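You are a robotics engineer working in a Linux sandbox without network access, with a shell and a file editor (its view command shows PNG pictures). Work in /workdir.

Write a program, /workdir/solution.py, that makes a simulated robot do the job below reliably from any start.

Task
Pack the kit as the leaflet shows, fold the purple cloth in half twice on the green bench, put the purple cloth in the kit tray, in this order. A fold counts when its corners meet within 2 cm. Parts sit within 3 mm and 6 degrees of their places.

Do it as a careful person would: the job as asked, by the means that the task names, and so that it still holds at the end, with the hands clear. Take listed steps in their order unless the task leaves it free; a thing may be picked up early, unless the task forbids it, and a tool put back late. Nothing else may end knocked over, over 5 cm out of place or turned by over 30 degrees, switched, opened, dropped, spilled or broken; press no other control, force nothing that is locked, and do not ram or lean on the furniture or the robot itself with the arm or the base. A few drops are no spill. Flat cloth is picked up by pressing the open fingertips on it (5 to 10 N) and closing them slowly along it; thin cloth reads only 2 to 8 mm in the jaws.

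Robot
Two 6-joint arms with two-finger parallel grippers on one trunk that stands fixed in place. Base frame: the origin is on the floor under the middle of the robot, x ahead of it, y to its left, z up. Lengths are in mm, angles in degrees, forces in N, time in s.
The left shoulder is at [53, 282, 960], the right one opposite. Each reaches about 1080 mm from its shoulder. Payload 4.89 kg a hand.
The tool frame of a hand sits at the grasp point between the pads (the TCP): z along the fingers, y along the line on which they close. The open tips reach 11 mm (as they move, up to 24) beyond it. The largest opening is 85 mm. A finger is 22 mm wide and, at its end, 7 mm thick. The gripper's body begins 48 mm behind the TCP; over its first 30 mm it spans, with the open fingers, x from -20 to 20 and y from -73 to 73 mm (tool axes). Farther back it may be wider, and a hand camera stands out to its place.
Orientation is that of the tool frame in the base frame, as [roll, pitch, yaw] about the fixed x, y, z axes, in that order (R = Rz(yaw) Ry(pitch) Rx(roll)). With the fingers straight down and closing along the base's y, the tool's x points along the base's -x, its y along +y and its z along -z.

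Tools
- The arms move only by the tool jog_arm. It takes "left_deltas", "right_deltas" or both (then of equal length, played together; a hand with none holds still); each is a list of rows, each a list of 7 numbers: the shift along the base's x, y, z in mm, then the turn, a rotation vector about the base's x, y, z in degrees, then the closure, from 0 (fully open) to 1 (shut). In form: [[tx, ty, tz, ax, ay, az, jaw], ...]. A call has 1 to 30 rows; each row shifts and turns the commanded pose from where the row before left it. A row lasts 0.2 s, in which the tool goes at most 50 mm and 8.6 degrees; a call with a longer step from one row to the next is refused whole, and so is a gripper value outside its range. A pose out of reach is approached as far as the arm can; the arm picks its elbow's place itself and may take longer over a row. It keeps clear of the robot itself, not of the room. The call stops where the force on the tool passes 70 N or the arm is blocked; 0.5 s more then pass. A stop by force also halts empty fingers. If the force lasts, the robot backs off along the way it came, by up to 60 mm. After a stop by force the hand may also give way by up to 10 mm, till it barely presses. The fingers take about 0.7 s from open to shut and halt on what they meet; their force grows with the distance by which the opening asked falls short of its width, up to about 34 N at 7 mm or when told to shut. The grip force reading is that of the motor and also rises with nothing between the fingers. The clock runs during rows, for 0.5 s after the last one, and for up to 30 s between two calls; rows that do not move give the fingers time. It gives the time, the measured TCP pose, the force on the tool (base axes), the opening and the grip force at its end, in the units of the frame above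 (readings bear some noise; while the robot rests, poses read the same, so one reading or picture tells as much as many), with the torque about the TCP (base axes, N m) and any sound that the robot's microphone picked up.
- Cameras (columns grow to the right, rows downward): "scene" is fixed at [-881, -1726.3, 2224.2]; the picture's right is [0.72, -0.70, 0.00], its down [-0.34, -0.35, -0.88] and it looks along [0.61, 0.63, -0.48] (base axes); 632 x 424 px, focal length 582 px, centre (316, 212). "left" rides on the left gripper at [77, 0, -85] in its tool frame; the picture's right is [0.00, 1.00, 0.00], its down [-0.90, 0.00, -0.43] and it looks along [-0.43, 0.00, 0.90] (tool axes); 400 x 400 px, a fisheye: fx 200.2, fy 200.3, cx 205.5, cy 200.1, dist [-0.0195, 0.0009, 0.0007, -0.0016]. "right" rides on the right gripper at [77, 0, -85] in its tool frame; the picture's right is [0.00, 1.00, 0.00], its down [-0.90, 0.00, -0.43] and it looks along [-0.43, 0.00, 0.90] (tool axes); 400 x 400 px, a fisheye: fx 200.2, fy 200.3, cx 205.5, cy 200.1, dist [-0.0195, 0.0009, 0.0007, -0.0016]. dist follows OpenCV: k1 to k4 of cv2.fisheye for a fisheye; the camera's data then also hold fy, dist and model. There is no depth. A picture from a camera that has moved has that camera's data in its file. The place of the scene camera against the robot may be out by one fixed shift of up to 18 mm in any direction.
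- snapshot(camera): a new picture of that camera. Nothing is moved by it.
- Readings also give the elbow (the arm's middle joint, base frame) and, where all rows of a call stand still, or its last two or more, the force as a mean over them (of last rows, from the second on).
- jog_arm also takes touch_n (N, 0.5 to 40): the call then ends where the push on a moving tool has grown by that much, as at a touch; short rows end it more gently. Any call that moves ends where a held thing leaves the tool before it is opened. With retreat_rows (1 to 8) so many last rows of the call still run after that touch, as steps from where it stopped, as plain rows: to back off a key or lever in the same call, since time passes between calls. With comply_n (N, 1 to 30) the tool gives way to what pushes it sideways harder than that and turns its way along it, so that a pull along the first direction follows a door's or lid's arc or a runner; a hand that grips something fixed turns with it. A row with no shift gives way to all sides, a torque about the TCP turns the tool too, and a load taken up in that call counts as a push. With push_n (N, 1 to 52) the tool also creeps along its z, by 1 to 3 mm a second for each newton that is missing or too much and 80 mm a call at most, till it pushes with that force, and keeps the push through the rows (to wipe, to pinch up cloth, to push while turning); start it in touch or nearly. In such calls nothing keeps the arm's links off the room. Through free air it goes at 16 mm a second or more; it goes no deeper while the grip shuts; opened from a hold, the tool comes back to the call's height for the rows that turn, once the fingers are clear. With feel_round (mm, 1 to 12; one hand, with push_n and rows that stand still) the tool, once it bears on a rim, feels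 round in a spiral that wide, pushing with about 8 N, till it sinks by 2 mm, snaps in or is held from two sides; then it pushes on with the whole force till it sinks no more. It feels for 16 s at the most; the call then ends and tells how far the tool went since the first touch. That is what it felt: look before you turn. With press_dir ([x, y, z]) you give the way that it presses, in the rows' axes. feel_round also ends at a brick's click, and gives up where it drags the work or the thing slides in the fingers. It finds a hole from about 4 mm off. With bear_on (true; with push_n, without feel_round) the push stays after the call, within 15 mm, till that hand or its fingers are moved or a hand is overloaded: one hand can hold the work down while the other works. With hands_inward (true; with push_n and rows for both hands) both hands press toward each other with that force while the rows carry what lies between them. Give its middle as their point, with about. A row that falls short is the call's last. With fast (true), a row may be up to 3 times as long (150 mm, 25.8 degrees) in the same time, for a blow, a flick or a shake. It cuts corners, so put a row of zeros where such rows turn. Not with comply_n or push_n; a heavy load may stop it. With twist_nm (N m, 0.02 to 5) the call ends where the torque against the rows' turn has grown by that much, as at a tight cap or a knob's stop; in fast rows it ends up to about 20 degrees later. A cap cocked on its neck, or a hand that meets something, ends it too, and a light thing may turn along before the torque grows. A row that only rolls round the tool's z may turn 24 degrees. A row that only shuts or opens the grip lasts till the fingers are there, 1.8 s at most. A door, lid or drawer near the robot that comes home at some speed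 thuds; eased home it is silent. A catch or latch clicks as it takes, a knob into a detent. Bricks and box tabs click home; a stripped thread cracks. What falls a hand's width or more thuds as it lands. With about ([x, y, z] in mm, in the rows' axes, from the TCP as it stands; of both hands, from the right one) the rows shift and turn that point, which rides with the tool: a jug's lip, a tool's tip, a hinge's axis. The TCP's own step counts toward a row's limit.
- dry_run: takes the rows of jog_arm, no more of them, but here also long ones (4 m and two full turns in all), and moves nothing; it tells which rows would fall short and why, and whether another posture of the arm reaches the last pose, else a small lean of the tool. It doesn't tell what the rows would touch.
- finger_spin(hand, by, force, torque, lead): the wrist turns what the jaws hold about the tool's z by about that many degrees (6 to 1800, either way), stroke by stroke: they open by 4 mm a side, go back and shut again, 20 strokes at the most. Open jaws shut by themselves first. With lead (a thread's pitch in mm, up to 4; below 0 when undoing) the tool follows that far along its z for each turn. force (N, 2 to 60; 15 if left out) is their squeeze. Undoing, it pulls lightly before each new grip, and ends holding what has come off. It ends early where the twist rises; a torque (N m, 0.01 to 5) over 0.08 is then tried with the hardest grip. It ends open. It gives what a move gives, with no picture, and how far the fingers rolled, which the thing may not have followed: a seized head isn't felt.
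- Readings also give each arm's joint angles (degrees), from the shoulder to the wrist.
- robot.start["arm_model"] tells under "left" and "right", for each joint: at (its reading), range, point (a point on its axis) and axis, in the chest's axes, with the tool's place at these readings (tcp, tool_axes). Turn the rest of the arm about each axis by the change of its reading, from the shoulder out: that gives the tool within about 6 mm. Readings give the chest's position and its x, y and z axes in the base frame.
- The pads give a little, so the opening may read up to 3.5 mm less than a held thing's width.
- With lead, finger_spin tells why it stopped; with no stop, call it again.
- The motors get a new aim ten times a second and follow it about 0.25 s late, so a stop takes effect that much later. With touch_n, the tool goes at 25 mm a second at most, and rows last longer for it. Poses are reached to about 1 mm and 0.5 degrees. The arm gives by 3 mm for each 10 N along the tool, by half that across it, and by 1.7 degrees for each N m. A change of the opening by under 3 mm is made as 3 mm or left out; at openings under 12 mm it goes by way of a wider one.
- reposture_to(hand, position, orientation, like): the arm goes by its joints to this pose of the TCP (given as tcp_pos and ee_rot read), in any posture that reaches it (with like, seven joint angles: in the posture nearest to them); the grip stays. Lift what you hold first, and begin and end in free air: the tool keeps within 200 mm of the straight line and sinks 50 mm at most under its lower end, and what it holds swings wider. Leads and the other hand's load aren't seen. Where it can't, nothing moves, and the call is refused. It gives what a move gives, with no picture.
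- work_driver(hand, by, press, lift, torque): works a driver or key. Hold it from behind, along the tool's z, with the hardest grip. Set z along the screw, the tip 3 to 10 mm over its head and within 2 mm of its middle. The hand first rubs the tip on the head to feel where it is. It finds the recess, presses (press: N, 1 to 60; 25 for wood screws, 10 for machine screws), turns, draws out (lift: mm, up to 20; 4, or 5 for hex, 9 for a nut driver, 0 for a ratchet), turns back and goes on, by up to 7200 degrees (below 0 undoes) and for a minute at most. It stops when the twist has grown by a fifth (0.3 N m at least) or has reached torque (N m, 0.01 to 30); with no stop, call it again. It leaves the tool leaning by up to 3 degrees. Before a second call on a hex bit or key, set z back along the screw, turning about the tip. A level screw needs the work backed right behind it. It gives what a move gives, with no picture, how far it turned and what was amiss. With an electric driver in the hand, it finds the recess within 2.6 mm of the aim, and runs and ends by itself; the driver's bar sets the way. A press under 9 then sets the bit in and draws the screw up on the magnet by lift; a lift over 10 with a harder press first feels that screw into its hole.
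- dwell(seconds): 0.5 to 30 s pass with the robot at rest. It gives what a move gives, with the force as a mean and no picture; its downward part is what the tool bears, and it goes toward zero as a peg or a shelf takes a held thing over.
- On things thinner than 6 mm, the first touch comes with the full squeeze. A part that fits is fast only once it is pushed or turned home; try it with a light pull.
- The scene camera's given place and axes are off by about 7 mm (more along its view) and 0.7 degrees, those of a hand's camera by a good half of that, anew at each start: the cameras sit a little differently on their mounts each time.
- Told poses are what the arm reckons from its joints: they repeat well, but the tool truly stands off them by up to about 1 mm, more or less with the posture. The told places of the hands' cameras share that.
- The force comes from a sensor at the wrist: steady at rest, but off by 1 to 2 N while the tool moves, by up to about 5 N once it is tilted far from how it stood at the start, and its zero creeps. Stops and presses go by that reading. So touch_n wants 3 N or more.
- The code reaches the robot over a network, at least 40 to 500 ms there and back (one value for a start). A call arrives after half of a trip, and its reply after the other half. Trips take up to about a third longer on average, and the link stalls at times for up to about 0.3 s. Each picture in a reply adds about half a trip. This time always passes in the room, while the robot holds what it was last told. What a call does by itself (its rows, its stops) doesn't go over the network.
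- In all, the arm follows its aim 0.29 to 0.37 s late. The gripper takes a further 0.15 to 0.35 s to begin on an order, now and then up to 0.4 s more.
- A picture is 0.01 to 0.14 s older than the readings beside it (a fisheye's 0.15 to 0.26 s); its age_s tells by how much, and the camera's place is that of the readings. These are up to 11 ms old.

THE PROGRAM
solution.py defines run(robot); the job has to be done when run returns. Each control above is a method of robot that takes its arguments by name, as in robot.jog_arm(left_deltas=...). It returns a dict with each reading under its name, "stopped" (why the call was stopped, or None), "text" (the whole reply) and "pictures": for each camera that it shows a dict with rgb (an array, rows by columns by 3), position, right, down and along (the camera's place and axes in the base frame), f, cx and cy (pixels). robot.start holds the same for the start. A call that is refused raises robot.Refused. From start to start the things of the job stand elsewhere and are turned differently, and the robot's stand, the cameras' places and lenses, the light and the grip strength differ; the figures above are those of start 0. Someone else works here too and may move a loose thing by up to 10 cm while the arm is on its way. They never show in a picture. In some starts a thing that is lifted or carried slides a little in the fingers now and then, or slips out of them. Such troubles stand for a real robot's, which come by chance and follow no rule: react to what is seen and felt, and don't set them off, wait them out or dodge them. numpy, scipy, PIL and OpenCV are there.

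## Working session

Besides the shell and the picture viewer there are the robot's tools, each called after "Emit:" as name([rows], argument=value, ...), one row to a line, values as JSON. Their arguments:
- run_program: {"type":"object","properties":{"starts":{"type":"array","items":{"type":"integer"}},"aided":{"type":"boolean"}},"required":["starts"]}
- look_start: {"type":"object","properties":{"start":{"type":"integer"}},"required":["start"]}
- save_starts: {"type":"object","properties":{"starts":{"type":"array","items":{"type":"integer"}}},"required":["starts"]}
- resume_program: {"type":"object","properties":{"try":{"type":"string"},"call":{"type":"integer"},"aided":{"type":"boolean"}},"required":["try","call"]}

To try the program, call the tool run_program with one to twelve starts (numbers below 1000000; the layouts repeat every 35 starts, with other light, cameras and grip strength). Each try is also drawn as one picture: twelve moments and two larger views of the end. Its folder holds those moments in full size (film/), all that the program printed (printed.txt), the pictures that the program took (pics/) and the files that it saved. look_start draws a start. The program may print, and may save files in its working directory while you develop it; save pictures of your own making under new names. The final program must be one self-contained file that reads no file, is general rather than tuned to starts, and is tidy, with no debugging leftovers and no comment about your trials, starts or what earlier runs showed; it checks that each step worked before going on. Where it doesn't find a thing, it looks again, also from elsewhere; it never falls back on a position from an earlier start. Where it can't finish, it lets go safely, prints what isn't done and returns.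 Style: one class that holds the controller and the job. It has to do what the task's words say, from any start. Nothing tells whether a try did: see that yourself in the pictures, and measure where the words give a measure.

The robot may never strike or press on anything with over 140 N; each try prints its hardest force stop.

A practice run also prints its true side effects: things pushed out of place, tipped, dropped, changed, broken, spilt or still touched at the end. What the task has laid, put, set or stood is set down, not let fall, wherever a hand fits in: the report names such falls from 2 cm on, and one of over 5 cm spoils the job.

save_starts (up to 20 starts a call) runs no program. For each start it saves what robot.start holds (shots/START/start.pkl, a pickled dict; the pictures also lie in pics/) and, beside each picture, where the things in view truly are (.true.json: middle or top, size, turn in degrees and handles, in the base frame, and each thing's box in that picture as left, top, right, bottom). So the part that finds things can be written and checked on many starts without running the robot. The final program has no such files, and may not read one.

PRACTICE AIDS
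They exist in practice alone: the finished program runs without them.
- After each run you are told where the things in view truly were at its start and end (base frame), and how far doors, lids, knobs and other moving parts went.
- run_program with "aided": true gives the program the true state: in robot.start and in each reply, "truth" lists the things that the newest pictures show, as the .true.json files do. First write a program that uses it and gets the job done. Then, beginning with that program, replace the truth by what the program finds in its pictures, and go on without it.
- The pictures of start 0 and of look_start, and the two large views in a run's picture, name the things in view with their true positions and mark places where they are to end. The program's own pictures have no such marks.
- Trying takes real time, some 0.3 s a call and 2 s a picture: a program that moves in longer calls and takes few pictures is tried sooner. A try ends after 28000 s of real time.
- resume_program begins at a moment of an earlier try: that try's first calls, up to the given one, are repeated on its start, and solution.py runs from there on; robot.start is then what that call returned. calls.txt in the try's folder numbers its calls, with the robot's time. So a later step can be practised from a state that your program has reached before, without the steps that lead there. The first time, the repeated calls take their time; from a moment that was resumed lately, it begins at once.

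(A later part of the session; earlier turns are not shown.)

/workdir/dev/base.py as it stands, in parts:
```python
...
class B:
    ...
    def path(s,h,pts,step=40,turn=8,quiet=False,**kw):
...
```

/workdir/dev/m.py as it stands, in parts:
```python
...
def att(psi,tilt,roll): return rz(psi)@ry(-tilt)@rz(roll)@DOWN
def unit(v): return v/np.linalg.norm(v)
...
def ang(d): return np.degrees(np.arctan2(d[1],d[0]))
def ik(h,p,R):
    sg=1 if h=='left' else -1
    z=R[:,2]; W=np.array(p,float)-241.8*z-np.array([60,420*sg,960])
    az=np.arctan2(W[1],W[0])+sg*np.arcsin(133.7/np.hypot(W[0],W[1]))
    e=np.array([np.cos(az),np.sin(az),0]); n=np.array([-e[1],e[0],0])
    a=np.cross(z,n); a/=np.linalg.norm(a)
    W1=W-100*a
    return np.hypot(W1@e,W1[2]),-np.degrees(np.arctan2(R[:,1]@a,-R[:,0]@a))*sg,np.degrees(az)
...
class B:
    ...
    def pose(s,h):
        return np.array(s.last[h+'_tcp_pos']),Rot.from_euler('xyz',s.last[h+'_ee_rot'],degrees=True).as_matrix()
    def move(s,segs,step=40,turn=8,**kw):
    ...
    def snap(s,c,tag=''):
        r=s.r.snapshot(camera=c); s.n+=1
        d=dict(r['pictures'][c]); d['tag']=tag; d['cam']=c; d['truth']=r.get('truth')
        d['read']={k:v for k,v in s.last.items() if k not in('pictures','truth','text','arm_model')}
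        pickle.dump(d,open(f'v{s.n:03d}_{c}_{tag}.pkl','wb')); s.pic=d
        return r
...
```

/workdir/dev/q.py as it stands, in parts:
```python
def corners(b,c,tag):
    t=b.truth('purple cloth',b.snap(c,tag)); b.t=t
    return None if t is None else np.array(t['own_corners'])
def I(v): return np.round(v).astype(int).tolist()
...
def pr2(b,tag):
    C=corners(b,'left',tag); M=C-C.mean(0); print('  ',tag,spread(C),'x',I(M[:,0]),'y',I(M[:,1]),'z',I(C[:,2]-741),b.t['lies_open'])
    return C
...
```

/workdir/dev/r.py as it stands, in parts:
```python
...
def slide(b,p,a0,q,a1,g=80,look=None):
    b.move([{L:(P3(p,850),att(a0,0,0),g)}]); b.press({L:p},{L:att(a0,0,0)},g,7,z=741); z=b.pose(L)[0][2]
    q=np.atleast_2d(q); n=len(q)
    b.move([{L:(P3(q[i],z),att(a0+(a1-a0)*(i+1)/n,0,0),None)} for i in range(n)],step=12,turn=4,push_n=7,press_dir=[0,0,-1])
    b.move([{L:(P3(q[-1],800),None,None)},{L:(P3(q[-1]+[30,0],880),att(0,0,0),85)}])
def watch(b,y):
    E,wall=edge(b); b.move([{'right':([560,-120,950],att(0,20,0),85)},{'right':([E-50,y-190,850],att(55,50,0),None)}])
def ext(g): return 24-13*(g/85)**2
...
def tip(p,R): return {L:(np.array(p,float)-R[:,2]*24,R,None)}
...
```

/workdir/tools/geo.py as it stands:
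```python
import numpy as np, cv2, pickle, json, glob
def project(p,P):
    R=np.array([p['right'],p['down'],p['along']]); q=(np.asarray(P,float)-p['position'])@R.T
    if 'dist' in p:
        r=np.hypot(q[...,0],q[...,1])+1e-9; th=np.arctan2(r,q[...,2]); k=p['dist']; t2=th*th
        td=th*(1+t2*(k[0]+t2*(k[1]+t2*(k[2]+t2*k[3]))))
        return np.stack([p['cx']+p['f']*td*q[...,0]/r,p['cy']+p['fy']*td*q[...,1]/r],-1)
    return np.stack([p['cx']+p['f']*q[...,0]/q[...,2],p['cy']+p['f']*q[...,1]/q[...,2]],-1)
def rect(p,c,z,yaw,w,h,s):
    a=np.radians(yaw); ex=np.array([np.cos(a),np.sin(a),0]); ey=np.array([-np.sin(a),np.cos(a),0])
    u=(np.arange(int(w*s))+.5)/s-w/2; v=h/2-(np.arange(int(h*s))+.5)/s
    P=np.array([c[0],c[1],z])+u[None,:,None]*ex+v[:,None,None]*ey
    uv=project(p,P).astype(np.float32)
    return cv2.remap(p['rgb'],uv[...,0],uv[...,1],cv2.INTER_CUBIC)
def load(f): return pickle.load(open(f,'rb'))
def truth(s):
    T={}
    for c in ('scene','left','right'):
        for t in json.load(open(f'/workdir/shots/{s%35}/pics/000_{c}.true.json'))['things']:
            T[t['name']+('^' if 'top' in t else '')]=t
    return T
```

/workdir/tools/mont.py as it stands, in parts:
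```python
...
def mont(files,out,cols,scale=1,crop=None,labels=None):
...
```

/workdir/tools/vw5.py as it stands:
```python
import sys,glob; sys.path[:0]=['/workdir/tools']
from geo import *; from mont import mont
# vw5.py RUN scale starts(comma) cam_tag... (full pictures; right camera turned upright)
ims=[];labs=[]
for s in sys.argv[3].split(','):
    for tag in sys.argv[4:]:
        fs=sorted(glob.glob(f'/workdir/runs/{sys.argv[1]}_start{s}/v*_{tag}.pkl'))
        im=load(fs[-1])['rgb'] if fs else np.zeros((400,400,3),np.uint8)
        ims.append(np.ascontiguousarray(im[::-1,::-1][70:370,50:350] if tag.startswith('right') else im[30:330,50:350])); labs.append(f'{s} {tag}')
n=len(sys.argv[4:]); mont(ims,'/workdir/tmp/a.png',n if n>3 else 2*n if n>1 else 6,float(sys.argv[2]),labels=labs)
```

Emit:
run_program(starts=[21,22,10,14,6,25,19,5], aided=true)

```text
start 21: the program ran to its end; ended at 166 s after 61 calls; force stops 0; side effects: work cloth on the floor; picture: runs/031_start21/film.png
truly, at the start (base frame, mm): kit tray middle [772.0, 56.0, 769.0], turned -94.0 degrees; short black spool middle [687.0, -272.0, 766.0], turned 71.0 degrees; short red spool middle [807.0, -346.0, 766.0], turned 11.0 degrees; short teal spool middle [834.0, -208.0, 766.0], turned 9.0 degrees; short purple spool middle [638.0, -180.0, 766.0], turned 80.0 degrees; short white spool middle [645.0, -344.0, 766.0], turned -116.0 degrees; yellow bead tube middle [753.0, -266.0, 768.0], turned -42.0 degrees; pink bead tube middle [795.0, -103.0, 768.0], turned -164.0 degrees; blue bead tube middle [888.0, -270.0, 768.0], turned 97.0 degrees; orange bead tube middle [848.0, -114.0, 768.0], turned 116.0 degrees; green bead tube middle [749.0, -113.0, 768.0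], turned 20.0 degrees; purple cloth middle [789.0, 372.0, 741.0], its own corners [[635.0, 491.0, 741.0], [666.0, 233.0, 741.0], [929.0, 259.0, 741.0], [898.0, 516.0, 741.0]], 100% lying open; green bench top [875.0, 260.0, 740.0], turned -90.0 degrees; kit tray top [713.0, 61.0, 745.0], turned -94.0 degrees
truly, at the end (base frame, mm): kit tray middle [772.0, 56.0, 769.0], turned -94.0 degrees; short black spool middle [687.0, -272.0, 766.0], turned 71.0 degrees; short red spool middle [807.0, -346.0, 766.0], turned 11.0 degrees; short teal spool middle [834.0, -208.0, 766.0], turned 9.0 degrees; short purple spool middle [638.0, -180.0, 766.0], turned 80.0 degrees; short white spool middle [645.0, -344.0, 766.0], turned -116.0 degrees; yellow bead tube middle [753.0, -266.0, 768.0], turned -42.0 degrees; pink bead tube middle [795.0, -103.0, 768.0], turned -164.0 degrees; blue bead tube middle [888.0, -270.0, 768.0], turned 97.0 degrees; orange bead tube middle [848.0, -114.0, 768.0], turned 116.0 degrees; green bead tube middle [749.0, -113.0, 768.0], turned 20.0 degrees; purple cloth middle [649.0, 377.0, 14.0], its own corners [[597.0, 235.0, 3.0], [537.0, 364.0, 2.0], [695.0, 505.0, 3.0], [635.0, 430.0, 1.0]], 37% lying open; green bench top [875.0, 260.0, 740.0], turned -90.0 degrees; kit tray top [713.0, 61.0, 745.0], turned -94.0 degrees
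lean 18 bite [5, -1] [-111, -111, 112, 106] [2.0, 1.6]
   f1 [3, 5, -1] [4, 4, 0]
   g,f,bias,inn 85 9 0 35 bite2 N,F [-4, -15] [73, -77, -82, 66] 5.5
   old-1 24 a [8, 0, 8, -15] l [5, 3, -7, 0] 0.25
   long-1 35 a [10, 2, 11, -22] l [4, 3, -8, 2] 0.26
   old+1 53 a [12, 1, 20, -33] l [-2, -9, 8, 3] 0.27
   edge-1 162 a [-72, 43, 38, -8] l [-10, -22, 16, 16] z [-116, -83, 0, 6] 0.28
   edge+1 175 a [-63, -6, 64, 4] l [24, 18, -28, -14] z [-107, -112, 1, 11] 0.3
   edge+1 191 a [-72, -16, 76, 12] l [21, 24, -33, -12] z [-108, -116, 1, 9] 0.3
   f2 287 a [-148, -20, 122, 46] l [19, 79, -79, -19] z [-738, -739, -738, -740] 0.37
STOP stopped in row 6 (left hand): the held thing left the tool; the commanded pose is now the 
   hop 70 y (0, 0) gap 0.0
   hang1 287 a [-19, -79, 79, 19] l [-148, -20, 122, 46] z [-738, -739, -738, -740] 0.37
   hop1 287 a [-19, -79, 79, 19] l [-148, -20, 122, 46] z [-738, -739, -738, -740] 0.37

start 22: the program ran to its end; ended at 175 s after 61 calls; force stops 0; side effects: none; picture: runs/031_start22/film.png
truly, at the start (base frame, mm): kit tray middle [789.0, 42.0, 769.0], turned -92.0 degrees; short black spool middle [701.0, -171.0, 766.0], turned -118.0 degrees; short red spool middle [790.0, -185.0, 766.0], turned -44.0 degrees; short teal spool middle [885.0, -313.0, 766.0], turned 133.0 degrees; short purple spool middle [740.0, -249.0, 766.0], turned 4.0 degrees; short white spool middle [827.0, -249.0, 766.0], turned 83.0 degrees; yellow bead tube middle [772.0, -314.0, 768.0], turned -156.0 degrees; pink bead tube middle [708.0, -324.0, 768.0], turned -134.0 degrees; blue bead tube middle [913.0, -121.0, 768.0], turned 41.0 degrees; orange bead tube middle [800.0, -116.0, 768.0], turned -177.0 degrees;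 green bead tube middle [888.0, -185.0, 768.0], turned -43.0 degrees; purple cloth middle [814.0, 339.0, 741.0], its own corners [[677.0, 478.0, 741.0], [675.0, 218.0, 741.0], [938.0, 209.0, 741.0], [942.0, 468.0, 741.0]], 100% lying open; green bench top [875.0, 260.0, 740.0], turned -90.0 degrees; kit tray top [730.0, 44.0, 745.0], turned -92.0 degrees
truly, at the end (base frame, mm): kit tray middle [789.0, 42.0, 769.0], turned -92.0 degrees; short black spool middle [701.0, -171.0, 766.0], turned -118.0 degrees; short red spool middle [790.0, -185.0, 766.0], turned -44.0 degrees; short teal spool middle [885.0, -313.0, 766.0], turned 133.0 degrees; short purple spool middle [740.0, -249.0, 766.0], turned 4.0 degrees; short white spool middle [827.0, -249.0, 766.0], turned 83.0 degrees; yellow bead tube middle [772.0, -314.0, 768.0], turned -156.0 degrees; pink bead tube middle [708.0, -324.0, 768.0], turned -134.0 degrees; blue bead tube middle [913.0, -121.0, 768.0], turned 41.0 degrees; orange bead tube middle [800.0, -116.0, 768.0], turned -177.0 degrees; green bead tube middle [888.0, -185.0, 768.0], turned -43.0 degrees; purple cloth middle [665.0, 345.0, 748.0], its own corners [[618.0, 418.0, 746.0], [612.0, 413.0, 750.0], [625.0, 426.0, 741.0], [625.0, 404.0, 745.0]], 26% lying open; green bench top [875.0, 260.0, 740.0], turned -90.0 degrees; kit tray top [730.0, 44.0, 745.0], turned -92.0 degrees
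lean 16 bite [10, 3] [-118, -115, 112, 108] [2.0, 1.6]
   f1 [6, 4, -1] [1, 2, 0]
   g,f,bias,inn 85 9 3 35 bite2 N,F [-21, -20] [70, -91, -84, 63] 3.2
   old-1 27 a [0, -3, 11, -8] l [4, 12, -11, -4] z [16, 9, 4, 15] 0.25
   long-1 29 a [-2, -3, 14, -9] l [3, 12, -10, -5] 0.26
   old+1 28 a [-2, 0, 15, -13] l [-2, -10, 7, 5] 0.27
   edge-1 25 a [2, -2, 12, -12] l [2, -12, 4, 6] 0.26
   edge+1 20 a [4, -4, 10, -10] l [-1, 8, -4, -3] z [2, 10, 0, 3] 0.25
   edge+1 19 a [3, -3, 9, -10] l [1, 8, -4, -4] z [2, 9, 0, 3] 0.26
   f2 20 a [4, -2, 10, -10] l [0, 8, -4, -4] z [2, 10, 0, 4] 0.29
   hop 70 x (0, 0) gap 10.4
   hang1 32 a [-2, -3, 11, -7] l [2, -1, 12, -13] z [93, 88, 94, 101] 0.12
   hop1 22 a [-2, -8, 5, 5] l [3, -2, 11, -11] z [5, 9, 0, 4] 0.26

start 10: the program ran to its end; ended at 149 s after 61 calls; force stops 0; side effects: none; picture: runs/031_start10/film.png
truly, at the start (base frame, mm): kit tray middle [791.0, 38.0, 769.0], turned -93.0 degrees; short black spool middle [895.0, -338.0, 766.0], turned 108.0 degrees; short red spool middle [867.0, -175.0, 766.0], turned 143.0 degrees; short teal spool middle [695.0, -344.0, 766.0], turned 77.0 degrees; short purple spool middle [648.0, -268.0, 766.0], turned 132.0 degrees; short white spool middle [841.0, -240.0, 766.0], turned 33.0 degrees; yellow bead tube middle [751.0, -342.0, 768.0], turned 59.0 degrees; pink bead tube middle [799.0, -136.0, 768.0], turned 101.0 degrees; blue bead tube middle [728.0, -138.0, 768.0], turned -158.0 degrees; orange bead tube middle [622.0, -151.0, 768.0], turned 170.0 degrees; green bead tube middle [780.0, -206.0, 768.0], turned 111.0 degrees; purple cloth middle [824.0, 363.0, 741.0], its own corners [[697.0, 511.0, 741.0], [677.0, 252.0, 741.0],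 [939.0, 225.0, 741.0], [960.0, 484.0, 741.0]], 100% lying open; green bench top [875.0, 260.0, 740.0], turned -90.0 degrees; kit tray top [732.0, 41.0, 745.0], turned -93.0 degrees
truly, at the end (base frame, mm): kit tray middle [791.0, 38.0, 769.0], turned -93.0 degrees; short black spool middle [895.0, -338.0, 766.0], turned 108.0 degrees; short red spool middle [867.0, -175.0, 766.0], turned 143.0 degrees; short white spool middle [841.0, -240.0, 766.0], turned 33.0 degrees; yellow bead tube middle [751.0, -342.0, 768.0], turned 59.0 degrees; pink bead tube middle [799.0, -136.0, 768.0], turned 101.0 degrees; blue bead tube middle [728.0, -138.0, 768.0], turned -158.0 degrees; orange bead tube middle [622.0, -151.0, 768.0], turned 170.0 degrees; green bead tube middle [780.0, -206.0, 768.0], turned 111.0 degrees; purple cloth middle [666.0, 340.0, 745.0], its own corners [[610.0, 399.0, 744.0], [600.0, 408.0, 740.0], [608.0, 410.0, 741.0], [623.0, 399.0, 744.0]], 29% lying open; green bench top [875.0, 260.0, 740.0], turned -90.0 degrees; kit tray top [732.0, 41.0, 745.0], turned -93.0 degrees
lean 14 bite [10, 4] [-118, -114, 110, 108] [1.7, 1.7]
   f1 [4, 5, -1] [4, 4, 0]
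   g,f,bias,inn 85 9 6 35 bite2 N,F [-12, -10] [77, -90, -81, 70] 2.3
   old-1 23 a [5, 1, -6, 0] l [-1, 10, 4, -13] 0.24
   long-1 23 a [3, 1, -2, -2] l [0, 11, 1, -11] 0.25
   old+1 30 a [4, 1, -5, 1] l [4, -12, -9, 18] 0.26
   edge-1 26 a [3, 4, -2, -4] l [3, -11, -6, 14] 0.26
   edge+1 23 a [1, 6, -1, -5] l [0, 9, 3, -11] 0.26
   edge+1 24 a [0, 7, -3, -5] l [0, 8, 3, -12] 0.26
   f2 23 a [1, 7, -2, -6] l [0, 8, 3, -11] 0.29
   hop 85 y (25, 0) gap 4.3
   hang1 31 a [0, -12, -6, 17] l [-4, 5, 4, -6] z [102, 98, 94, 97] 0.16
   hop1 25 a [0, -10, -2, 13] l [-5, 4, 6, -5] 0.29

start 14: the program ran to its end; ended at 159 s after 61 calls; force stops 0; side effects: none; picture: runs/031_start14/film.png
truly, at the start (base frame, mm): kit tray middle [772.0, 44.0, 769.0], turned -100.0 degrees; short black spool middle [847.0, -203.0, 766.0], turned 176.0 degrees; short red spool middle [694.0, -265.0, 766.0], turned 50.0 degrees; short teal spool middle [904.0, -302.0, 766.0], turned -45.0 degrees; short purple spool middle [842.0, -143.0, 766.0], turned -133.0 degrees; short white spool middle [654.0, -327.0, 766.0], turned 8.0 degrees; yellow bead tube middle [749.0, -264.0, 768.0], turned 109.0 degrees; pink bead tube middle [798.0, -281.0, 768.0], turned -26.0 degrees; blue bead tube middle [760.0, -161.0, 768.0], turned -152.0 degrees; orange bead tube middle [675.0, -194.0, 768.0], turned 180.0 degrees; green bead tube middle [748.0, -218.0, 768.0], turned -75.0 degrees; purple cloth middle [783.0, 332.0, 741.0], its own corners [[637.0, 463.0, 741.0], [650.0, 203.0, 741.0], [914.0, 210.0, 741.0], [902.0, 470.0, 741.0]], 100% lying open; green bench top [875.0, 260.0, 740.0], turned -90.0 degrees; kit tray top [714.0, 54.0, 745.0], turned -100.0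 degrees
truly, at the end (base frame, mm): kit tray middle [772.0, 44.0, 769.0], turned -100.0 degrees; short black spool middle [847.0, -203.0, 766.0], turned 176.0 degrees; short red spool middle [694.0, -265.0, 766.0], turned 50.0 degrees; short teal spool middle [904.0, -302.0, 766.0], turned -45.0 degrees; short purple spool middle [842.0, -143.0, 766.0], turned -133.0 degrees; short white spool middle [654.0, -327.0, 766.0], turned 8.0 degrees; yellow bead tube middle [749.0, -264.0, 768.0], turned 109.0 degrees; pink bead tube middle [798.0, -281.0, 768.0], turned -26.0 degrees; blue bead tube middle [760.0, -161.0, 768.0], turned -152.0 degrees; orange bead tube middle [675.0, -194.0, 768.0], turned 180.0 degrees; green bead tube middle [748.0, -218.0, 768.0], turned -75.0 degrees; purple cloth middle [652.0, 358.0, 747.0], its own corners [[618.0, 433.0, 751.0], [607.0, 429.0, 742.0], [604.0, 423.0, 741.0], [640.0, 432.0, 741.0]], 27% lying open; green bench top [875.0, 260.0, 740.0], turned -90.0 degrees; kit tray top [714.0, 54.0, 745.0], turned -100.0 degrees
lean 18 bite [6, 2] [-114, -113, 111, 108] [1.9, 1.6]
   f1 [2, 7, -1] [2, 6, 0]
   g,f,bias,inn 85 9 3 20 bite2 N,F [-10, -28] [71, -81, -85, 57] 3.2
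   old-1 38 a [15, -12, -14, 11] l [-4, 13, 8, -17] 0.25
   long-1 24 a [5, -5, -6, 5] l [1, 8, 4, -14] 0.24
   old+1 30 a [3, -3, -1, 2] l [-1, -10, -8, 19] 0.26
   edge-1 39 a [7, -3, -10, 5] l [5, -13, -14, 22] z [18, 3, 3, 2] 0.26
   edge+1 31 a [3, 5, -4, -4] l [3, 4, 7, -15] z [2, 0, 0, 22] 0.25
   edge+1 29 a [-2, 6, 0, -4] l [6, 4, 4, -14] z [3, 0, 0, 20] 0.25
   f2 23 a [-3, 4, -1, 1] l [7, 4, 4, -15] 0.27
   hop 85 x (0, 25) gap 7.0
   hang1 35 a [-8, 4, 2, 2] l [-2, 4, -1, -2] z [105, 99, 93, 128] 0.14
   hop1 37 a [1, -10, -13, 23] l [4, 0, -6, 3] z [10, 1, 0, 0] 0.27

start 6: the program ran to its end; ended at 166 s after 61 calls; force stops 0; side effects: none; picture: runs/031_start6/film.png
truly, at the start (base frame, mm): kit tray middle [830.0, 59.0, 769.0], turned -89.0 degrees; short black spool middle [931.0, -146.0, 766.0], turned 156.0 degrees; short red spool middle [837.0, -202.0, 766.0], turned 90.0 degrees; short teal spool middle [833.0, -123.0, 766.0], turned -69.0 degrees; short purple spool middle [706.0, -272.0, 766.0], turned 120.0 degrees; short white spool middle [929.0, -294.0, 766.0], turned -123.0 degrees; yellow bead tube middle [694.0, -192.0, 768.0], turned 175.0 degrees; pink bead tube middle [945.0, -220.0, 768.0], turned -1.0 degrees; blue bead tube middle [753.0, -367.0, 768.0], turned 132.0 degrees; orange bead tube middle [704.0, -147.0, 768.0], turned 87.0 degrees; green bead tube middle [764.0, -269.0, 768.0], turned -136.0 degrees; purple cloth middle [851.0, 364.0, 741.0], its own corners [[701.0, 489.0, 741.0], [724.0, 231.0, 741.0], [986.0, 245.0, 741.0], [966.0, 504.0, 741.0]], 100% lying open; green bench top [925.0, 260.0, 740.0], turned -90.0 degrees; kit tray top [771.0, 58.0, 745.0], turned -89.0 degrees
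truly, at the end (base frame, mm): kit tray middle [830.0, 59.0, 769.0], turned -89.0 degrees; short black spool middle [931.0, -146.0, 766.0], turned 156.0 degrees; short red spool middle [837.0, -202.0, 766.0], turned 90.0 degrees; short teal spool middle [833.0, -123.0, 766.0], turned -69.0 degrees; short purple spool middle [706.0, -272.0, 766.0], turned 120.0 degrees; short white spool middle [929.0, -294.0, 766.0], turned -123.0 degrees; yellow bead tube middle [694.0, -192.0, 768.0], turned 175.0 degrees; pink bead tube middle [945.0, -220.0, 768.0], turned -1.0 degrees; blue bead tube middle [753.0, -367.0, 768.0], turned 132.0 degrees; orange bead tube middle [704.0, -147.0, 768.0], turned 87.0 degrees; green bead tube middle [764.0, -269.0, 768.0], turned -136.0 degrees; purple cloth middle [722.0, 367.0, 749.0], its own corners [[653.0, 421.0, 743.0], [656.0, 414.0, 742.0], [659.0, 412.0, 741.0], [667.0, 424.0, 743.0]], 25% lying open; green bench top [925.0, 260.0, 740.0], turned -90.0 degrees; kit tray top [771.0, 58.0, 745.0], turned -89.0 degrees
lean 34 bite [7, 6] [-115, -113, 107, 108] [1.7, 1.7]
   f1 [3, 9, -1] [5, 9, 0]
   g,f,bias,inn 85 9 3 50 bite2 N,F [-1, -15] [86, -86, -92, 77] 2.4
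   old-1 22 a [9, -9, -6, 6] l [2, 8, -1, -9] 0.24
   long-1 18 a [6, -6, -4, 4] l [4, 5, 1, -10] 0.23
   old+1 24 a [5, -5, -4, 3] l [-2, -6, -7, 16] 0.25
   edge-1 27 a [9, -8, -6, 6] l [3, -8, -9, 15] 0.25
   edge+1 20 a [6, -7, -3, 3] l [3, 6, 3, -11] 0.23
   edge+1 17 a [5, -5, -4, 3] l [3, 4, 3, -11] 0.23
   f2 16 a [5, -5, -4, 3] l [3, 4, 3, -10] 0.26
   hop 70 y (35, 0) gap 6.7
   hang1 20 a [-8, -4, -2, 12] l [2, -2, -2, 2] z [85, 87, 82, 83] 0.15
   hop1 15 a [-6, -3, 0, 8] l [3, -4, -6, 6] 0.25

start 25: the program ran to its end; ended at 182 s after 61 calls; force stops 1, the hardest at 70 N; side effects: none; picture: runs/031_start25/film.png
truly, at the start (base frame, mm): kit tray middle [821.0, 39.0, 769.0], turned -92.0 degrees; short black spool middle [845.0, -254.0, 766.0], turned 76.0 degrees; short red spool middle [821.0, -130.0, 766.0], turned 60.0 degrees; short teal spool middle [925.0, -278.0, 766.0], turned 150.0 degrees; short purple spool middle [829.0, -193.0, 766.0], turned -101.0 degrees; short white spool middle [766.0, -347.0, 766.0], turned -102.0 degrees; yellow bead tube middle [710.0, -299.0, 768.0], turned 76.0 degrees; pink bead tube middle [741.0, -187.0, 768.0], turned 136.0 degrees; blue bead tube middle [758.0, -289.0, 768.0], turned 88.0 degrees; orange bead tube middle [758.0, -125.0, 768.0], turned -109.0 degrees; green bead tube middle [838.0, -311.0, 768.0], turned 94.0 degrees; purple cloth middle [806.0, 372.0, 741.0], its own corners [[666.0, 508.0, 741.0], [669.0, 247.0, 741.0], [933.0, 244.0, 741.0], [931.0, 503.0, 741.0]], 100% lying open; green bench top [925.0, 260.0, 740.0], turned -90.0 degrees; kit tray top [762.0, 41.0, 745.0], turned -92.0 degrees
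truly, at the end (base frame, mm): kit tray middle [821.0, 39.0, 769.0], turned -92.0 degrees; short black spool middle [845.0, -254.0, 766.0], turned 76.0 degrees; short red spool middle [821.0, -130.0, 766.0], turned 60.0 degrees; short teal spool middle [925.0, -278.0, 766.0], turned 150.0 degrees; short purple spool middle [829.0, -193.0, 766.0], turned -101.0 degrees; short white spool middle [766.0, -347.0, 766.0], turned -102.0 degrees; yellow bead tube middle [710.0, -299.0, 768.0], turned 76.0 degrees; pink bead tube middle [741.0, -187.0, 768.0], turned 136.0 degrees; blue bead tube middle [758.0, -289.0, 768.0], turned 88.0 degrees; orange bead tube middle [758.0, -125.0, 768.0], turned -109.0 degrees; green bead tube middle [838.0, -311.0, 768.0], turned 94.0 degrees; purple cloth middle [665.0, 349.0, 718.0], its own corners [[645.0, 350.0, 606.0], [661.0, 330.0, 602.0], [699.0, 455.0, 742.0], [661.0, 400.0, 747.0]], 24% lying open; green bench top [925.0, 260.0, 740.0], turned -90.0 degrees; kit tray top [762.0, 41.0, 745.0], turned -92.0 degrees
lean 30 bite [8, 6] [-116, -114, 108, 108] [1.6, 1.6]
   f1 [3, 6, -1] [4, 5, 0]
   g,f,bias,inn 70 9 3 35 bite2 N,F [0, -11] [95, -94, -93, 83] 6.6
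   old-1 167 a [-1, -23, 25, -1] l [63, -103, 15, 25] z [0, 0, 4, 6] 0.3
   long-1 177 a [4, -41, 35, 1] l [72, -100, 8, 21] 0.3
   old+1 175 a [4, -59, 53, 2] l [73, -91, 19, -1] 0.32
   edge-1 166 a [-18, -62, 70, 11] l [60, -57, 16, -18] z [-1, -69, 0, 2] 0.33
   edge+1 206 a [-12, -92, 78, 26] l [28, 33, -40, -20] z [-96, -87, 1, 12] 0.31
   edge+1 207 a [-18, -90, 82, 27] l [28, 26, -38, -16] z [-100, -95, 1, 15] 0.3
   f2 212 a [-24, -89, 83, 30] l [19, 27, -38, -8] z [-107, -104, 1, 13] 0.31
   hop 70 x (0, 35) gap 26.5
STOP stopped in row 3 (left hand): the force on the tool passed its limit at 70 N (the readings
   hang1 191 a [-21, -6, 14, 14] l [-18, -61, 69, 9] z [-105, -130, 9, 30] 0.22
   hop1 191 a [-22, -6, 32, -6] l [-34, -54, 71, 16] z [-135, -139, 1, 6] 0.24

start 19: the program ran to its end; ended at 162 s after 61 calls; force stops 0; side effects: none; picture: runs/031_start19/film.png
truly, at the start (base frame, mm): kit tray middle [794.0, 153.0, 769.0], turned -89.0 degrees; short black spool middle [906.0, -82.0, 766.0], turned -172.0 degrees; short red spool middle [666.0, -83.0, 766.0], turned 117.0 degrees; short teal spool middle [812.0, -11.0, 766.0], turned -9.0 degrees; short purple spool middle [735.0, -158.0, 766.0], turned 8.0 degrees; short white spool middle [835.0, -136.0, 766.0], turned 156.0 degrees; yellow bead tube middle [717.0, -101.0, 768.0], turned 90.0 degrees; pink bead tube middle [649.0, -212.0, 768.0], turned -147.0 degrees; blue bead tube middle [745.0, -23.0, 768.0], turned -159.0 degrees; orange bead tube middle [877.0, -223.0, 768.0], turned 124.0 degrees; green bead tube middle [896.0, -8.0, 768.0], turned -170.0 degrees; purple cloth middle [820.0, 468.0, 741.0], its own corners [[729.0, 640.0, 741.0],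 [651.0, 392.0, 741.0], [900.0, 307.0, 741.0], [979.0, 555.0, 741.0]], 100% lying open; green bench top [875.0, 360.0, 740.0], turned -90.0 degrees; kit tray top [735.0, 152.0, 745.0], turned -89.0 degrees
truly, at the end (base frame, mm): kit tray middle [794.0, 153.0, 769.0], turned -89.0 degrees; short black spool middle [906.0, -82.0, 766.0], turned -172.0 degrees; short red spool middle [666.0, -83.0, 766.0], turned 117.0 degrees; short teal spool middle [812.0, -11.0, 766.0], turned -9.0 degrees; short purple spool middle [735.0, -158.0, 766.0], turned 8.0 degrees; short white spool middle [835.0, -136.0, 766.0], turned 156.0 degrees; yellow bead tube middle [717.0, -101.0, 768.0], turned 90.0 degrees; pink bead tube middle [649.0, -212.0, 768.0], turned -147.0 degrees; blue bead tube middle [745.0, -23.0, 768.0], turned -159.0 degrees; orange bead tube middle [877.0, -223.0, 768.0], turned 124.0 degrees; green bead tube middle [896.0, -8.0, 768.0], turned -170.0 degrees; purple cloth middle [662.0, 465.0, 749.0], its own corners [[608.0, 521.0, 741.0], [606.0, 499.0, 757.0], [606.0, 493.0, 752.0], [619.0, 506.0, 742.0]], 23% lying open; green bench top [875.0, 360.0, 740.0], turned -90.0 degrees; kit tray top [735.0, 152.0, 745.0], turned -89.0 degrees
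lean 46 bite [11, 10] [-118, -124, 114, 107] [2.1, 1.5]
   f1 [3, 8, -1] [1, 8, 0]
   g,f,bias,inn 60 9 3 35 bite2 N,F [-7, -23] [92, -99, -105, 82] 9.3
   old-1 46 a [18, -20, -10, 11] l [-10, 17, 7, -14] 0.26
   long-1 46 a [18, -20, -7, 8] l [-10, 17, 6, -13] 0.27
   old+1 43 a [18, -15, -4, 2] l [10, -17, -8, 16] 0.28
   edge-1 48 a [18, -16, -7, 4] l [14, -20, -8, 15] 0.28
   edge+1 47 a [21, -14, -7, 1] l [-12, 17, 7, -12] z [0, 10, 2, 1] 0.28
   edge+1 44 a [19, -14, -6, 1] l [-11, 17, 7, -12] z [0, 10, 2, 2] 0.28
   f2 44 a [19, -14, -6, 1] l [-11, 16, 6, -11] z [0, 10, 2, 1] 0.29
   hop 60 y (35, 10) gap 6.0
   hang1 36 a [-7, -1, -4, 13] l [4, 4, -6, 0] z [74, 109, 93, 88] 0.15
   hop1 30 a [-2, -4, -4, 9] l [16, -6, -12, 1] z [0, 16, 11, 1] 0.23

start 5: the program ran to its end; ended at 171 s after 61 calls; force stops 0; side effects: none; picture: runs/031_start5/film.png
truly, at the start (base frame, mm): kit tray middle [769.0, 120.0, 769.0], turned -88.0 degrees; short black spool middle [808.0, -188.0, 766.0], turned 63.0 degrees; short red spool middle [881.0, -42.0, 766.0], turned 159.0 degrees; short teal spool middle [700.0, -291.0, 766.0], turned -154.0 degrees; short purple spool middle [782.0, -41.0, 766.0], turned 101.0 degrees; short white spool middle [712.0, -53.0, 766.0], turned 93.0 degrees; yellow bead tube middle [780.0, -110.0, 768.0], turned -165.0 degrees; pink bead tube middle [661.0, -132.0, 768.0], turned 7.0 degrees; blue bead tube middle [732.0, -184.0, 768.0], turned 63.0 degrees; orange bead tube middle [772.0, -270.0, 768.0], turned 158.0 degrees; green bead tube middle [659.0, -43.0, 768.0], turned -127.0 degrees; purple cloth middle [780.0, 447.0, 741.0], its own corners [[643.0, 586.0, 741.0], [641.0, 326.0, 741.0],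 [904.0, 317.0, 741.0], [907.0, 576.0, 741.0]], 100% lying open; green bench top [875.0, 310.0, 740.0], turned -90.0 degrees; kit tray top [711.0, 117.0, 745.0], turned -88.0 degrees
truly, at the end (base frame, mm): kit tray middle [769.0, 120.0, 769.0], turned -88.0 degrees; short black spool middle [808.0, -188.0, 766.0], turned 63.0 degrees; short red spool middle [881.0, -42.0, 766.0], turned 159.0 degrees; short teal spool middle [700.0, -291.0, 766.0], turned -154.0 degrees; short purple spool middle [782.0, -41.0, 766.0], turned 101.0 degrees; short white spool middle [712.0, -53.0, 766.0], turned 93.0 degrees; yellow bead tube middle [780.0, -110.0, 768.0], turned -165.0 degrees; pink bead tube middle [661.0, -132.0, 768.0], turned 7.0 degrees; blue bead tube middle [732.0, -184.0, 768.0], turned 63.0 degrees; orange bead tube middle [772.0, -270.0, 768.0], turned 158.0 degrees; green bead tube middle [659.0, -43.0, 768.0], turned -127.0 degrees; purple cloth middle [668.0, 425.0, 750.0], its own corners [[612.0, 492.0, 742.0], [603.0, 446.0, 741.0], [621.0, 490.0, 741.0], [624.0, 481.0, 743.0]], 24% lying open; green bench top [875.0, 310.0, 740.0], turned -90.0 degrees; kit tray top [711.0, 117.0, 745.0], turned -88.0 degrees
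lean 34 bite [10, 4] [-117, -119, 115, 107] [2.0, 1.6]
   f1 [6, 6, -1] [-5, 6, 0]
   g,f,bias,inn 85 9 3 35 bite2 N,F [-17, -27] [80, -97, -98, 72] 2.3
   old-1 41 a [17, -24, 5, 3] l [4, 2, 2, -8] 0.25
   long-1 43 a [14, -27, 14, -1] l [3, 8, -2, -9] 0.24
   old+1 44 a [15, -27, 12, -1] l [0, -10, -8, 18] z [0, 10, 0, 0] 0.24
   edge-1 53 a [12, -33, 18, 2] l [-1, -12, 1, 13] z [0, 9, 0, 0] 0.24
   edge+1 48 a [16, -30, 10, 4] l [0, 12, -1, -11] z [2, 9, 0, 2] 0.23
   edge+1 45 a [14, -28, 12, 2] l [0, 12, -2, -10] z [1, 6, 0, 2] 0.24
   f2 44 a [14, -28, 12, 2] l [1, 11, -3, -9] z [1, 6, 0, 2] 0.25
   hop 60 x (10, 35) gap 4.7
   hang1 47 a [0, -6, 2, 4] l [14, -27, 12, 0] z [89, 67, 90, 98] 0.15
   hop1 48 a [-3, -12, 6, 9] l [15, -31, 13, 4] 0.24
```

```bash
cd /workdir; cat > tools/vb.py <<'E'
import sys,glob,re; sys.path[:0]=['/workdir/tools']
from geo import *; from mont import mont
ims=[];labs=[]
for run in sys.argv[1:]:
    for d in sorted(glob.glob(f'/workdir/runs/{run}_start*')):
        fs=sorted(glob.glob(d+'/v*_bite2.pkl'))
        if not fs: continue
        t=open(d+'/printed.txt').read(); m=re.search(r'inn (\d+) \d+ (-?\d+) (\d+).*\] ([\d.]+)\n\s+(?:f2|old-1) (\d+)',t)
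        if not m or m[1]!='85': continue
        ims.append(load(fs[0])['rgb'][40:330,10:390]); labs.append(f'{run}/{d.split("start")[1]} b{m[2]} i{m[3]} gap{m[4]} -> {m[5]}')
mont(ims,'/workdir/tmp/a.png',5,0.85,labels=labs)
E
python tools/vb.py 027 028 031
```

```text
(no output)
```

View /workdir/tmp/a.png

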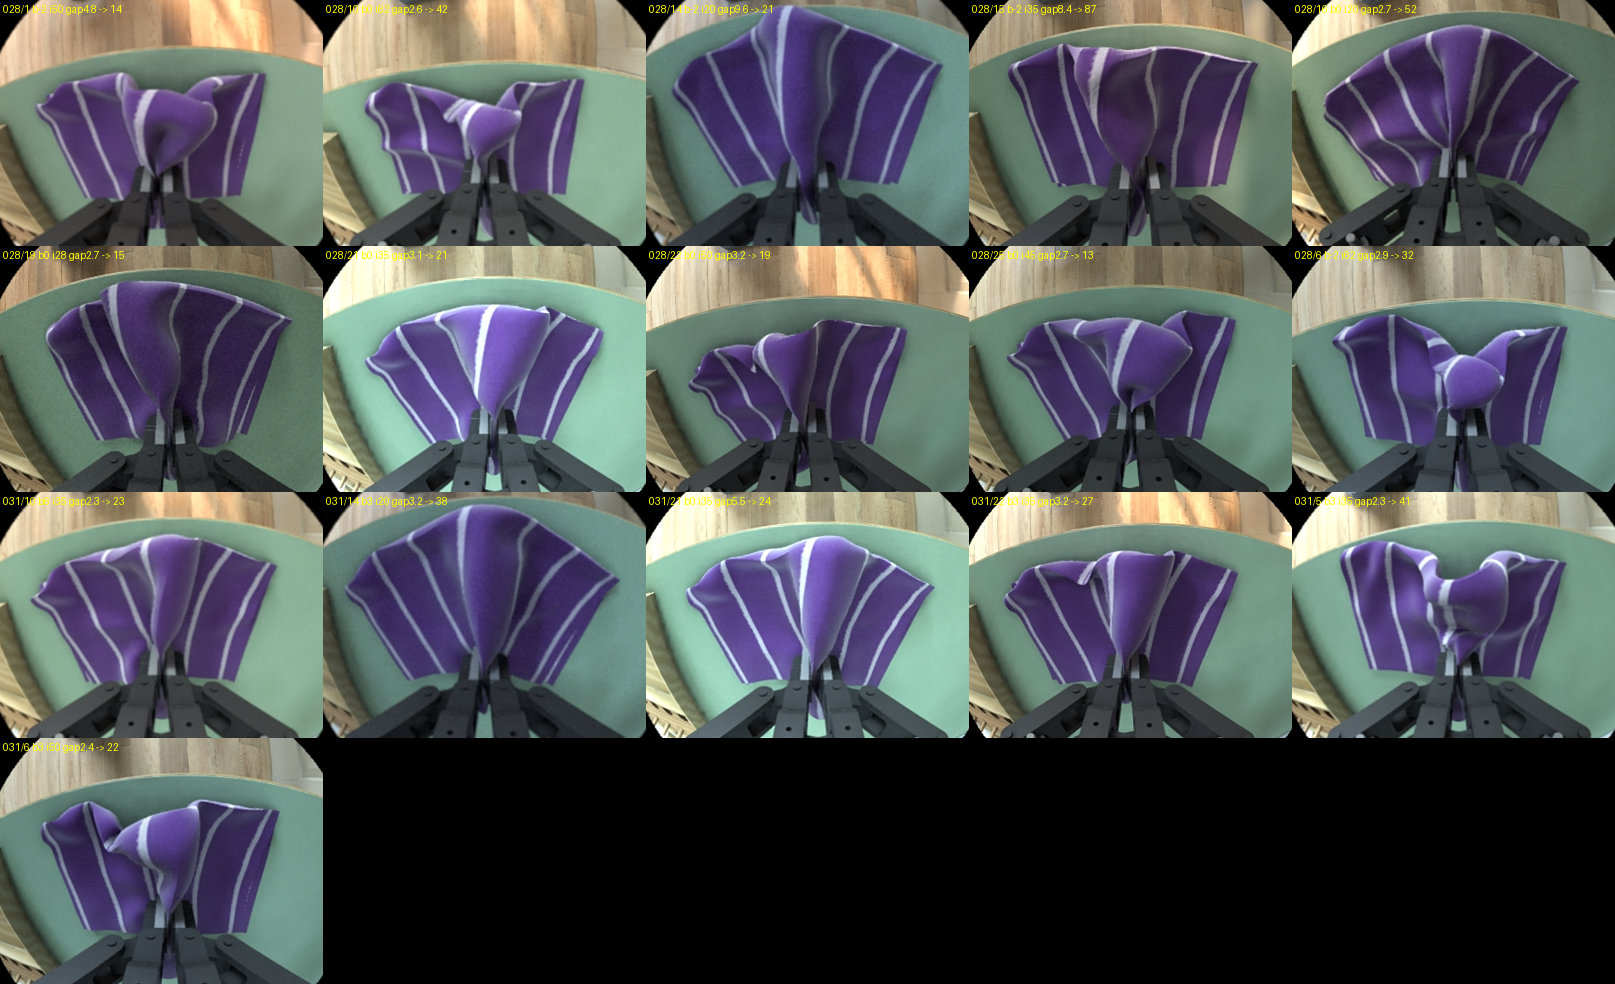

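```bash
cd /workdir; sed -n 12,24p runs/030_start21/calls.txt; cat > dev/t.py <<'E'
def take(b,y,T=60,g=36):
    E,_=edge(b); R=att(0,T,90); z=R[:,2]; dn=np.array([z[2],0,-z[0]])
    def low(x,h,g): return {L:(np.array([E+x,y,h])-z*ext(g)-dn*g/2,R,g)}
    b.move([{L:([E-10,y,850],att(0,25,70),g)},low(-30,770,g),low(-28,722,g),low(-3.5,724,g)],step=30)
    b.move([low(-3,738,g)],step=7); b.snap('right','under'); b.snap(L,'under')
    b.move([{**low(-2.5,743,g/2),'n':4},{**low(-1,747,0),'n':4},{'n':3}])
    print('   took',b.last['left_finger_gap'],b.last['left_contact_force']); b.snap('right','took'); return b.pose(L)[0]+b.pose(L)[1][:,2]*24
def peel(b,C,s,hgt=.85,back=40,side=0):
    E,wall=edge(b); near,far=(C[1]+C[2])/2,(C[0]+C[3])/2; y=near[1]+s; t=take(b,y); C=corners(b,L,'took'); print('   held',I(C[1]-t),I(C[2]-t))
    bite=np.linalg.norm(((C[1]+C[2])/2-t)[[0,2]])
    b.move([tip(t+[0,0,20],att(0,50,90)),tip([E-back+15,y,775],att(0,45,90))],step=10); C=corners(b,L,'pulled'); far=(C[0]+C[3])/2
    xc=far[0]-130; R=130-bite
    for th in (40,65,90,115,140):
        b.move([tip([xc-R*np.cos(np.radians(th))*(1 if th<90 else .92),y+side*np.sin(np.radians(th)),743+hgt*R*np.sin(np.radians(th))],att(0,np.clip(70-th*.75,-30,45),90))],step=12)
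        if th in (90,140): b.snap('right',f'arc{th}')
    C=corners(b,L,'arc'); far=(C[0]+C[3])/2; now=(C[1]+C[2])/2; print('   bite',round(bite),'far',I(far-[xc+130,y-s,741]),'held',I(now-far))
    y+=far[1]-now[1]-side*.64; T=min(t for t in range(-40,1,2) if ik(L,tip([far[0]-bite,y,750],att(0,t,90))[L][0],att(0,t,90))[0]<803); A=att(0,T,90)
    b.move([tip([far[0]-bite-12,y,775],A),tip([far[0]-bite-2,y,755],A)],step=8); b.snap('right','laid'); print('   T',T); pr2(b,'laid')
    b.move([{L:(None,None,12),'n':3}]); q=b.pose(L)[0]
    b.move([{L:(q+[16,0,10],None,None)},{L:(q+[18,0,50],None,None)}],step=8)
    b.move([{L:([far[0]-40,y+50,880],att(0,0,0),85)}]); b.snap('right','f2'); return pr2(b,'f2')
def to_edge(b,C,oh,yc):
    E,wall=edge(b); p=C[:,:2].mean(0); d=unit((C[0]+C[3]-C[1]-C[2])[:2]); n=np.array([d[1],-d[0]]); m=p-n*62
    slide(b,m,ang(n),[[E+150,yc],[E+130-oh,yc]],-90); C=corners(b,L,'spun'); print('   over',I(C[1]-[E,yc,741]),I(C[2]-[E,yc,741])); return C
E
cat > dev/c22.py <<'E'
def edge(b): return 592.,178.
def run(robot):
    b=B(robot); E,wall=edge(b); C=corners(b,L,'f1'); yc=wall+160
    C=to_edge(b,C,10,yc)
    for dx in (-4,-4,-4,10):
        m=np.array([E+100,yc]); slide(b,m,-90,m+[dx,0],-90); C=corners(b,L,'spun'); print('   over',dx,I(C[1]-[E,yc,741]),I(C[2]-[E,yc,741]))
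    watch(b,yc-30); peel(b,C,12)
E
cat dev/m.py dev/w.py dev/q.py dev/r.py dev/s.py dev/t.py dev/c22.py > solution.py
```

```text
12 26.7 s snapshot
13 29.6 s jog_arm
14 34.6 s jog_arm
15 41.4 s jog_arm
16 43.4 s jog_arm
17 47.7 s jog_arm
18 48.0 s snapshot
19 50.9 s jog_arm
20 52.4 s jog_arm
21 55.3 s jog_arm
22 60.9 s jog_arm
23 64.6 s jog_arm
24 64.9 s snapshot
```

Emit:
resume_program(try="030_start21", call=18, aided=true)

```text
start 21: the program ran to its end; ended at 162 s after 57 calls; force stops 0; side effects: none; picture: runs/032_start21/film.png
truly, at the start (base frame, mm): kit tray middle [772.0, 56.0, 769.0], turned -94.0 degrees; short black spool middle [687.0, -272.0, 766.0], turned 71.0 degrees; short red spool middle [807.0, -346.0, 766.0], turned 11.0 degrees; short teal spool middle [834.0, -208.0, 766.0], turned 9.0 degrees; short purple spool middle [638.0, -180.0, 766.0], turned 80.0 degrees; short white spool middle [645.0, -344.0, 766.0], turned -116.0 degrees; yellow bead tube middle [753.0, -266.0, 768.0], turned -42.0 degrees; pink bead tube middle [795.0, -103.0, 768.0], turned -164.0 degrees; blue bead tube middle [888.0, -270.0, 768.0], turned 97.0 degrees; orange bead tube middle [848.0, -114.0, 768.0], turned 116.0 degrees; green bead tube middle [749.0, -113.0, 768.0], turned 20.0 degrees; purple cloth middle [789.0, 372.0, 741.0], its own corners [[635.0, 491.0, 741.0], [666.0, 233.0, 741.0], [929.0, 259.0, 741.0], [898.0, 516.0, 741.0]], 100% lying open; green bench top [875.0, 260.0, 740.0], turned -90.0 degrees; kit tray top [713.0, 61.0, 745.0], turned -94.0 degrees
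truly, at the end (base frame, mm): kit tray middle [772.0, 56.0, 769.0], turned -94.0 degrees; short black spool middle [687.0, -272.0, 766.0], turned 71.0 degrees; short red spool middle [807.0, -346.0, 766.0], turned 11.0 degrees; short teal spool middle [834.0, -208.0, 766.0], turned 9.0 degrees; short white spool middle [645.0, -344.0, 766.0], turned -116.0 degrees; yellow bead tube middle [753.0, -266.0, 768.0], turned -42.0 degrees; pink bead tube middle [795.0, -103.0, 768.0], turned -164.0 degrees; blue bead tube middle [888.0, -270.0, 768.0], turned 97.0 degrees; orange bead tube middle [848.0, -114.0, 768.0], turned 116.0 degrees; green bead tube middle [749.0, -113.0, 768.0], turned 20.0 degrees; purple cloth middle [725.0, 325.0, 745.0], its own corners [[823.0, 274.0, 741.0], [593.0, 256.0, 737.0], [823.0, 289.0, 747.0], [809.0, 273.0, 741.0]], 36% lying open; green bench top [875.0, 260.0, 740.0], turned -90.0 degrees; kit tray top [713.0, 61.0, 745.0], turned -94.0 degrees
   over [-6, -64, -4] [-10, -61, -6]
   over -4 [-7, -64, -5] [-12, -60, -7]
   over -4 [-9, -65, -8] [-12, -62, -11]
   over -4 [-10, -64, -11] [-13, -61, -15]
   over 10 [-3, -65, -3] [-8, -62, -6]
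   took 1.6 [-2.6, 0.4, -1.9]
   held [0, -12, 1] [-9, -9, 5]
   bite 5 far [0, -2, 0] held [-136, -6, 42]
   T -30
   laid 231 x [63, -167, 54, 49] y [2, -15, 12, 0] z [0, -4, 21, 0] 0.36
REACH ['left hand out of reach, approached as far as the arm can']
   f2 233 x [61, -169, 61, 47] y [1, -17, 16, 0] z [0, -4, 6, 0] 0.36
```

```bash
cd /workdir; python tools/vw5.py 032 1.1 21 right_under right_took left_under left_took left_pulled; cp tmp/a.png tmp/b.png; python tools/vw5.py 032 1.1 21 right_arc90 right_arc140 left_arc right_laid left_f2; python -c "
from PIL import Image
a=Image.open('tmp/b.png');b=Image.open('tmp/a.png');c=Image.new('RGB',(a.width,a.height*2));c.paste(a,(0,0));c.paste(b,(0,a.height));c.save('tmp/a.png')"
```

```text
(no output)
```

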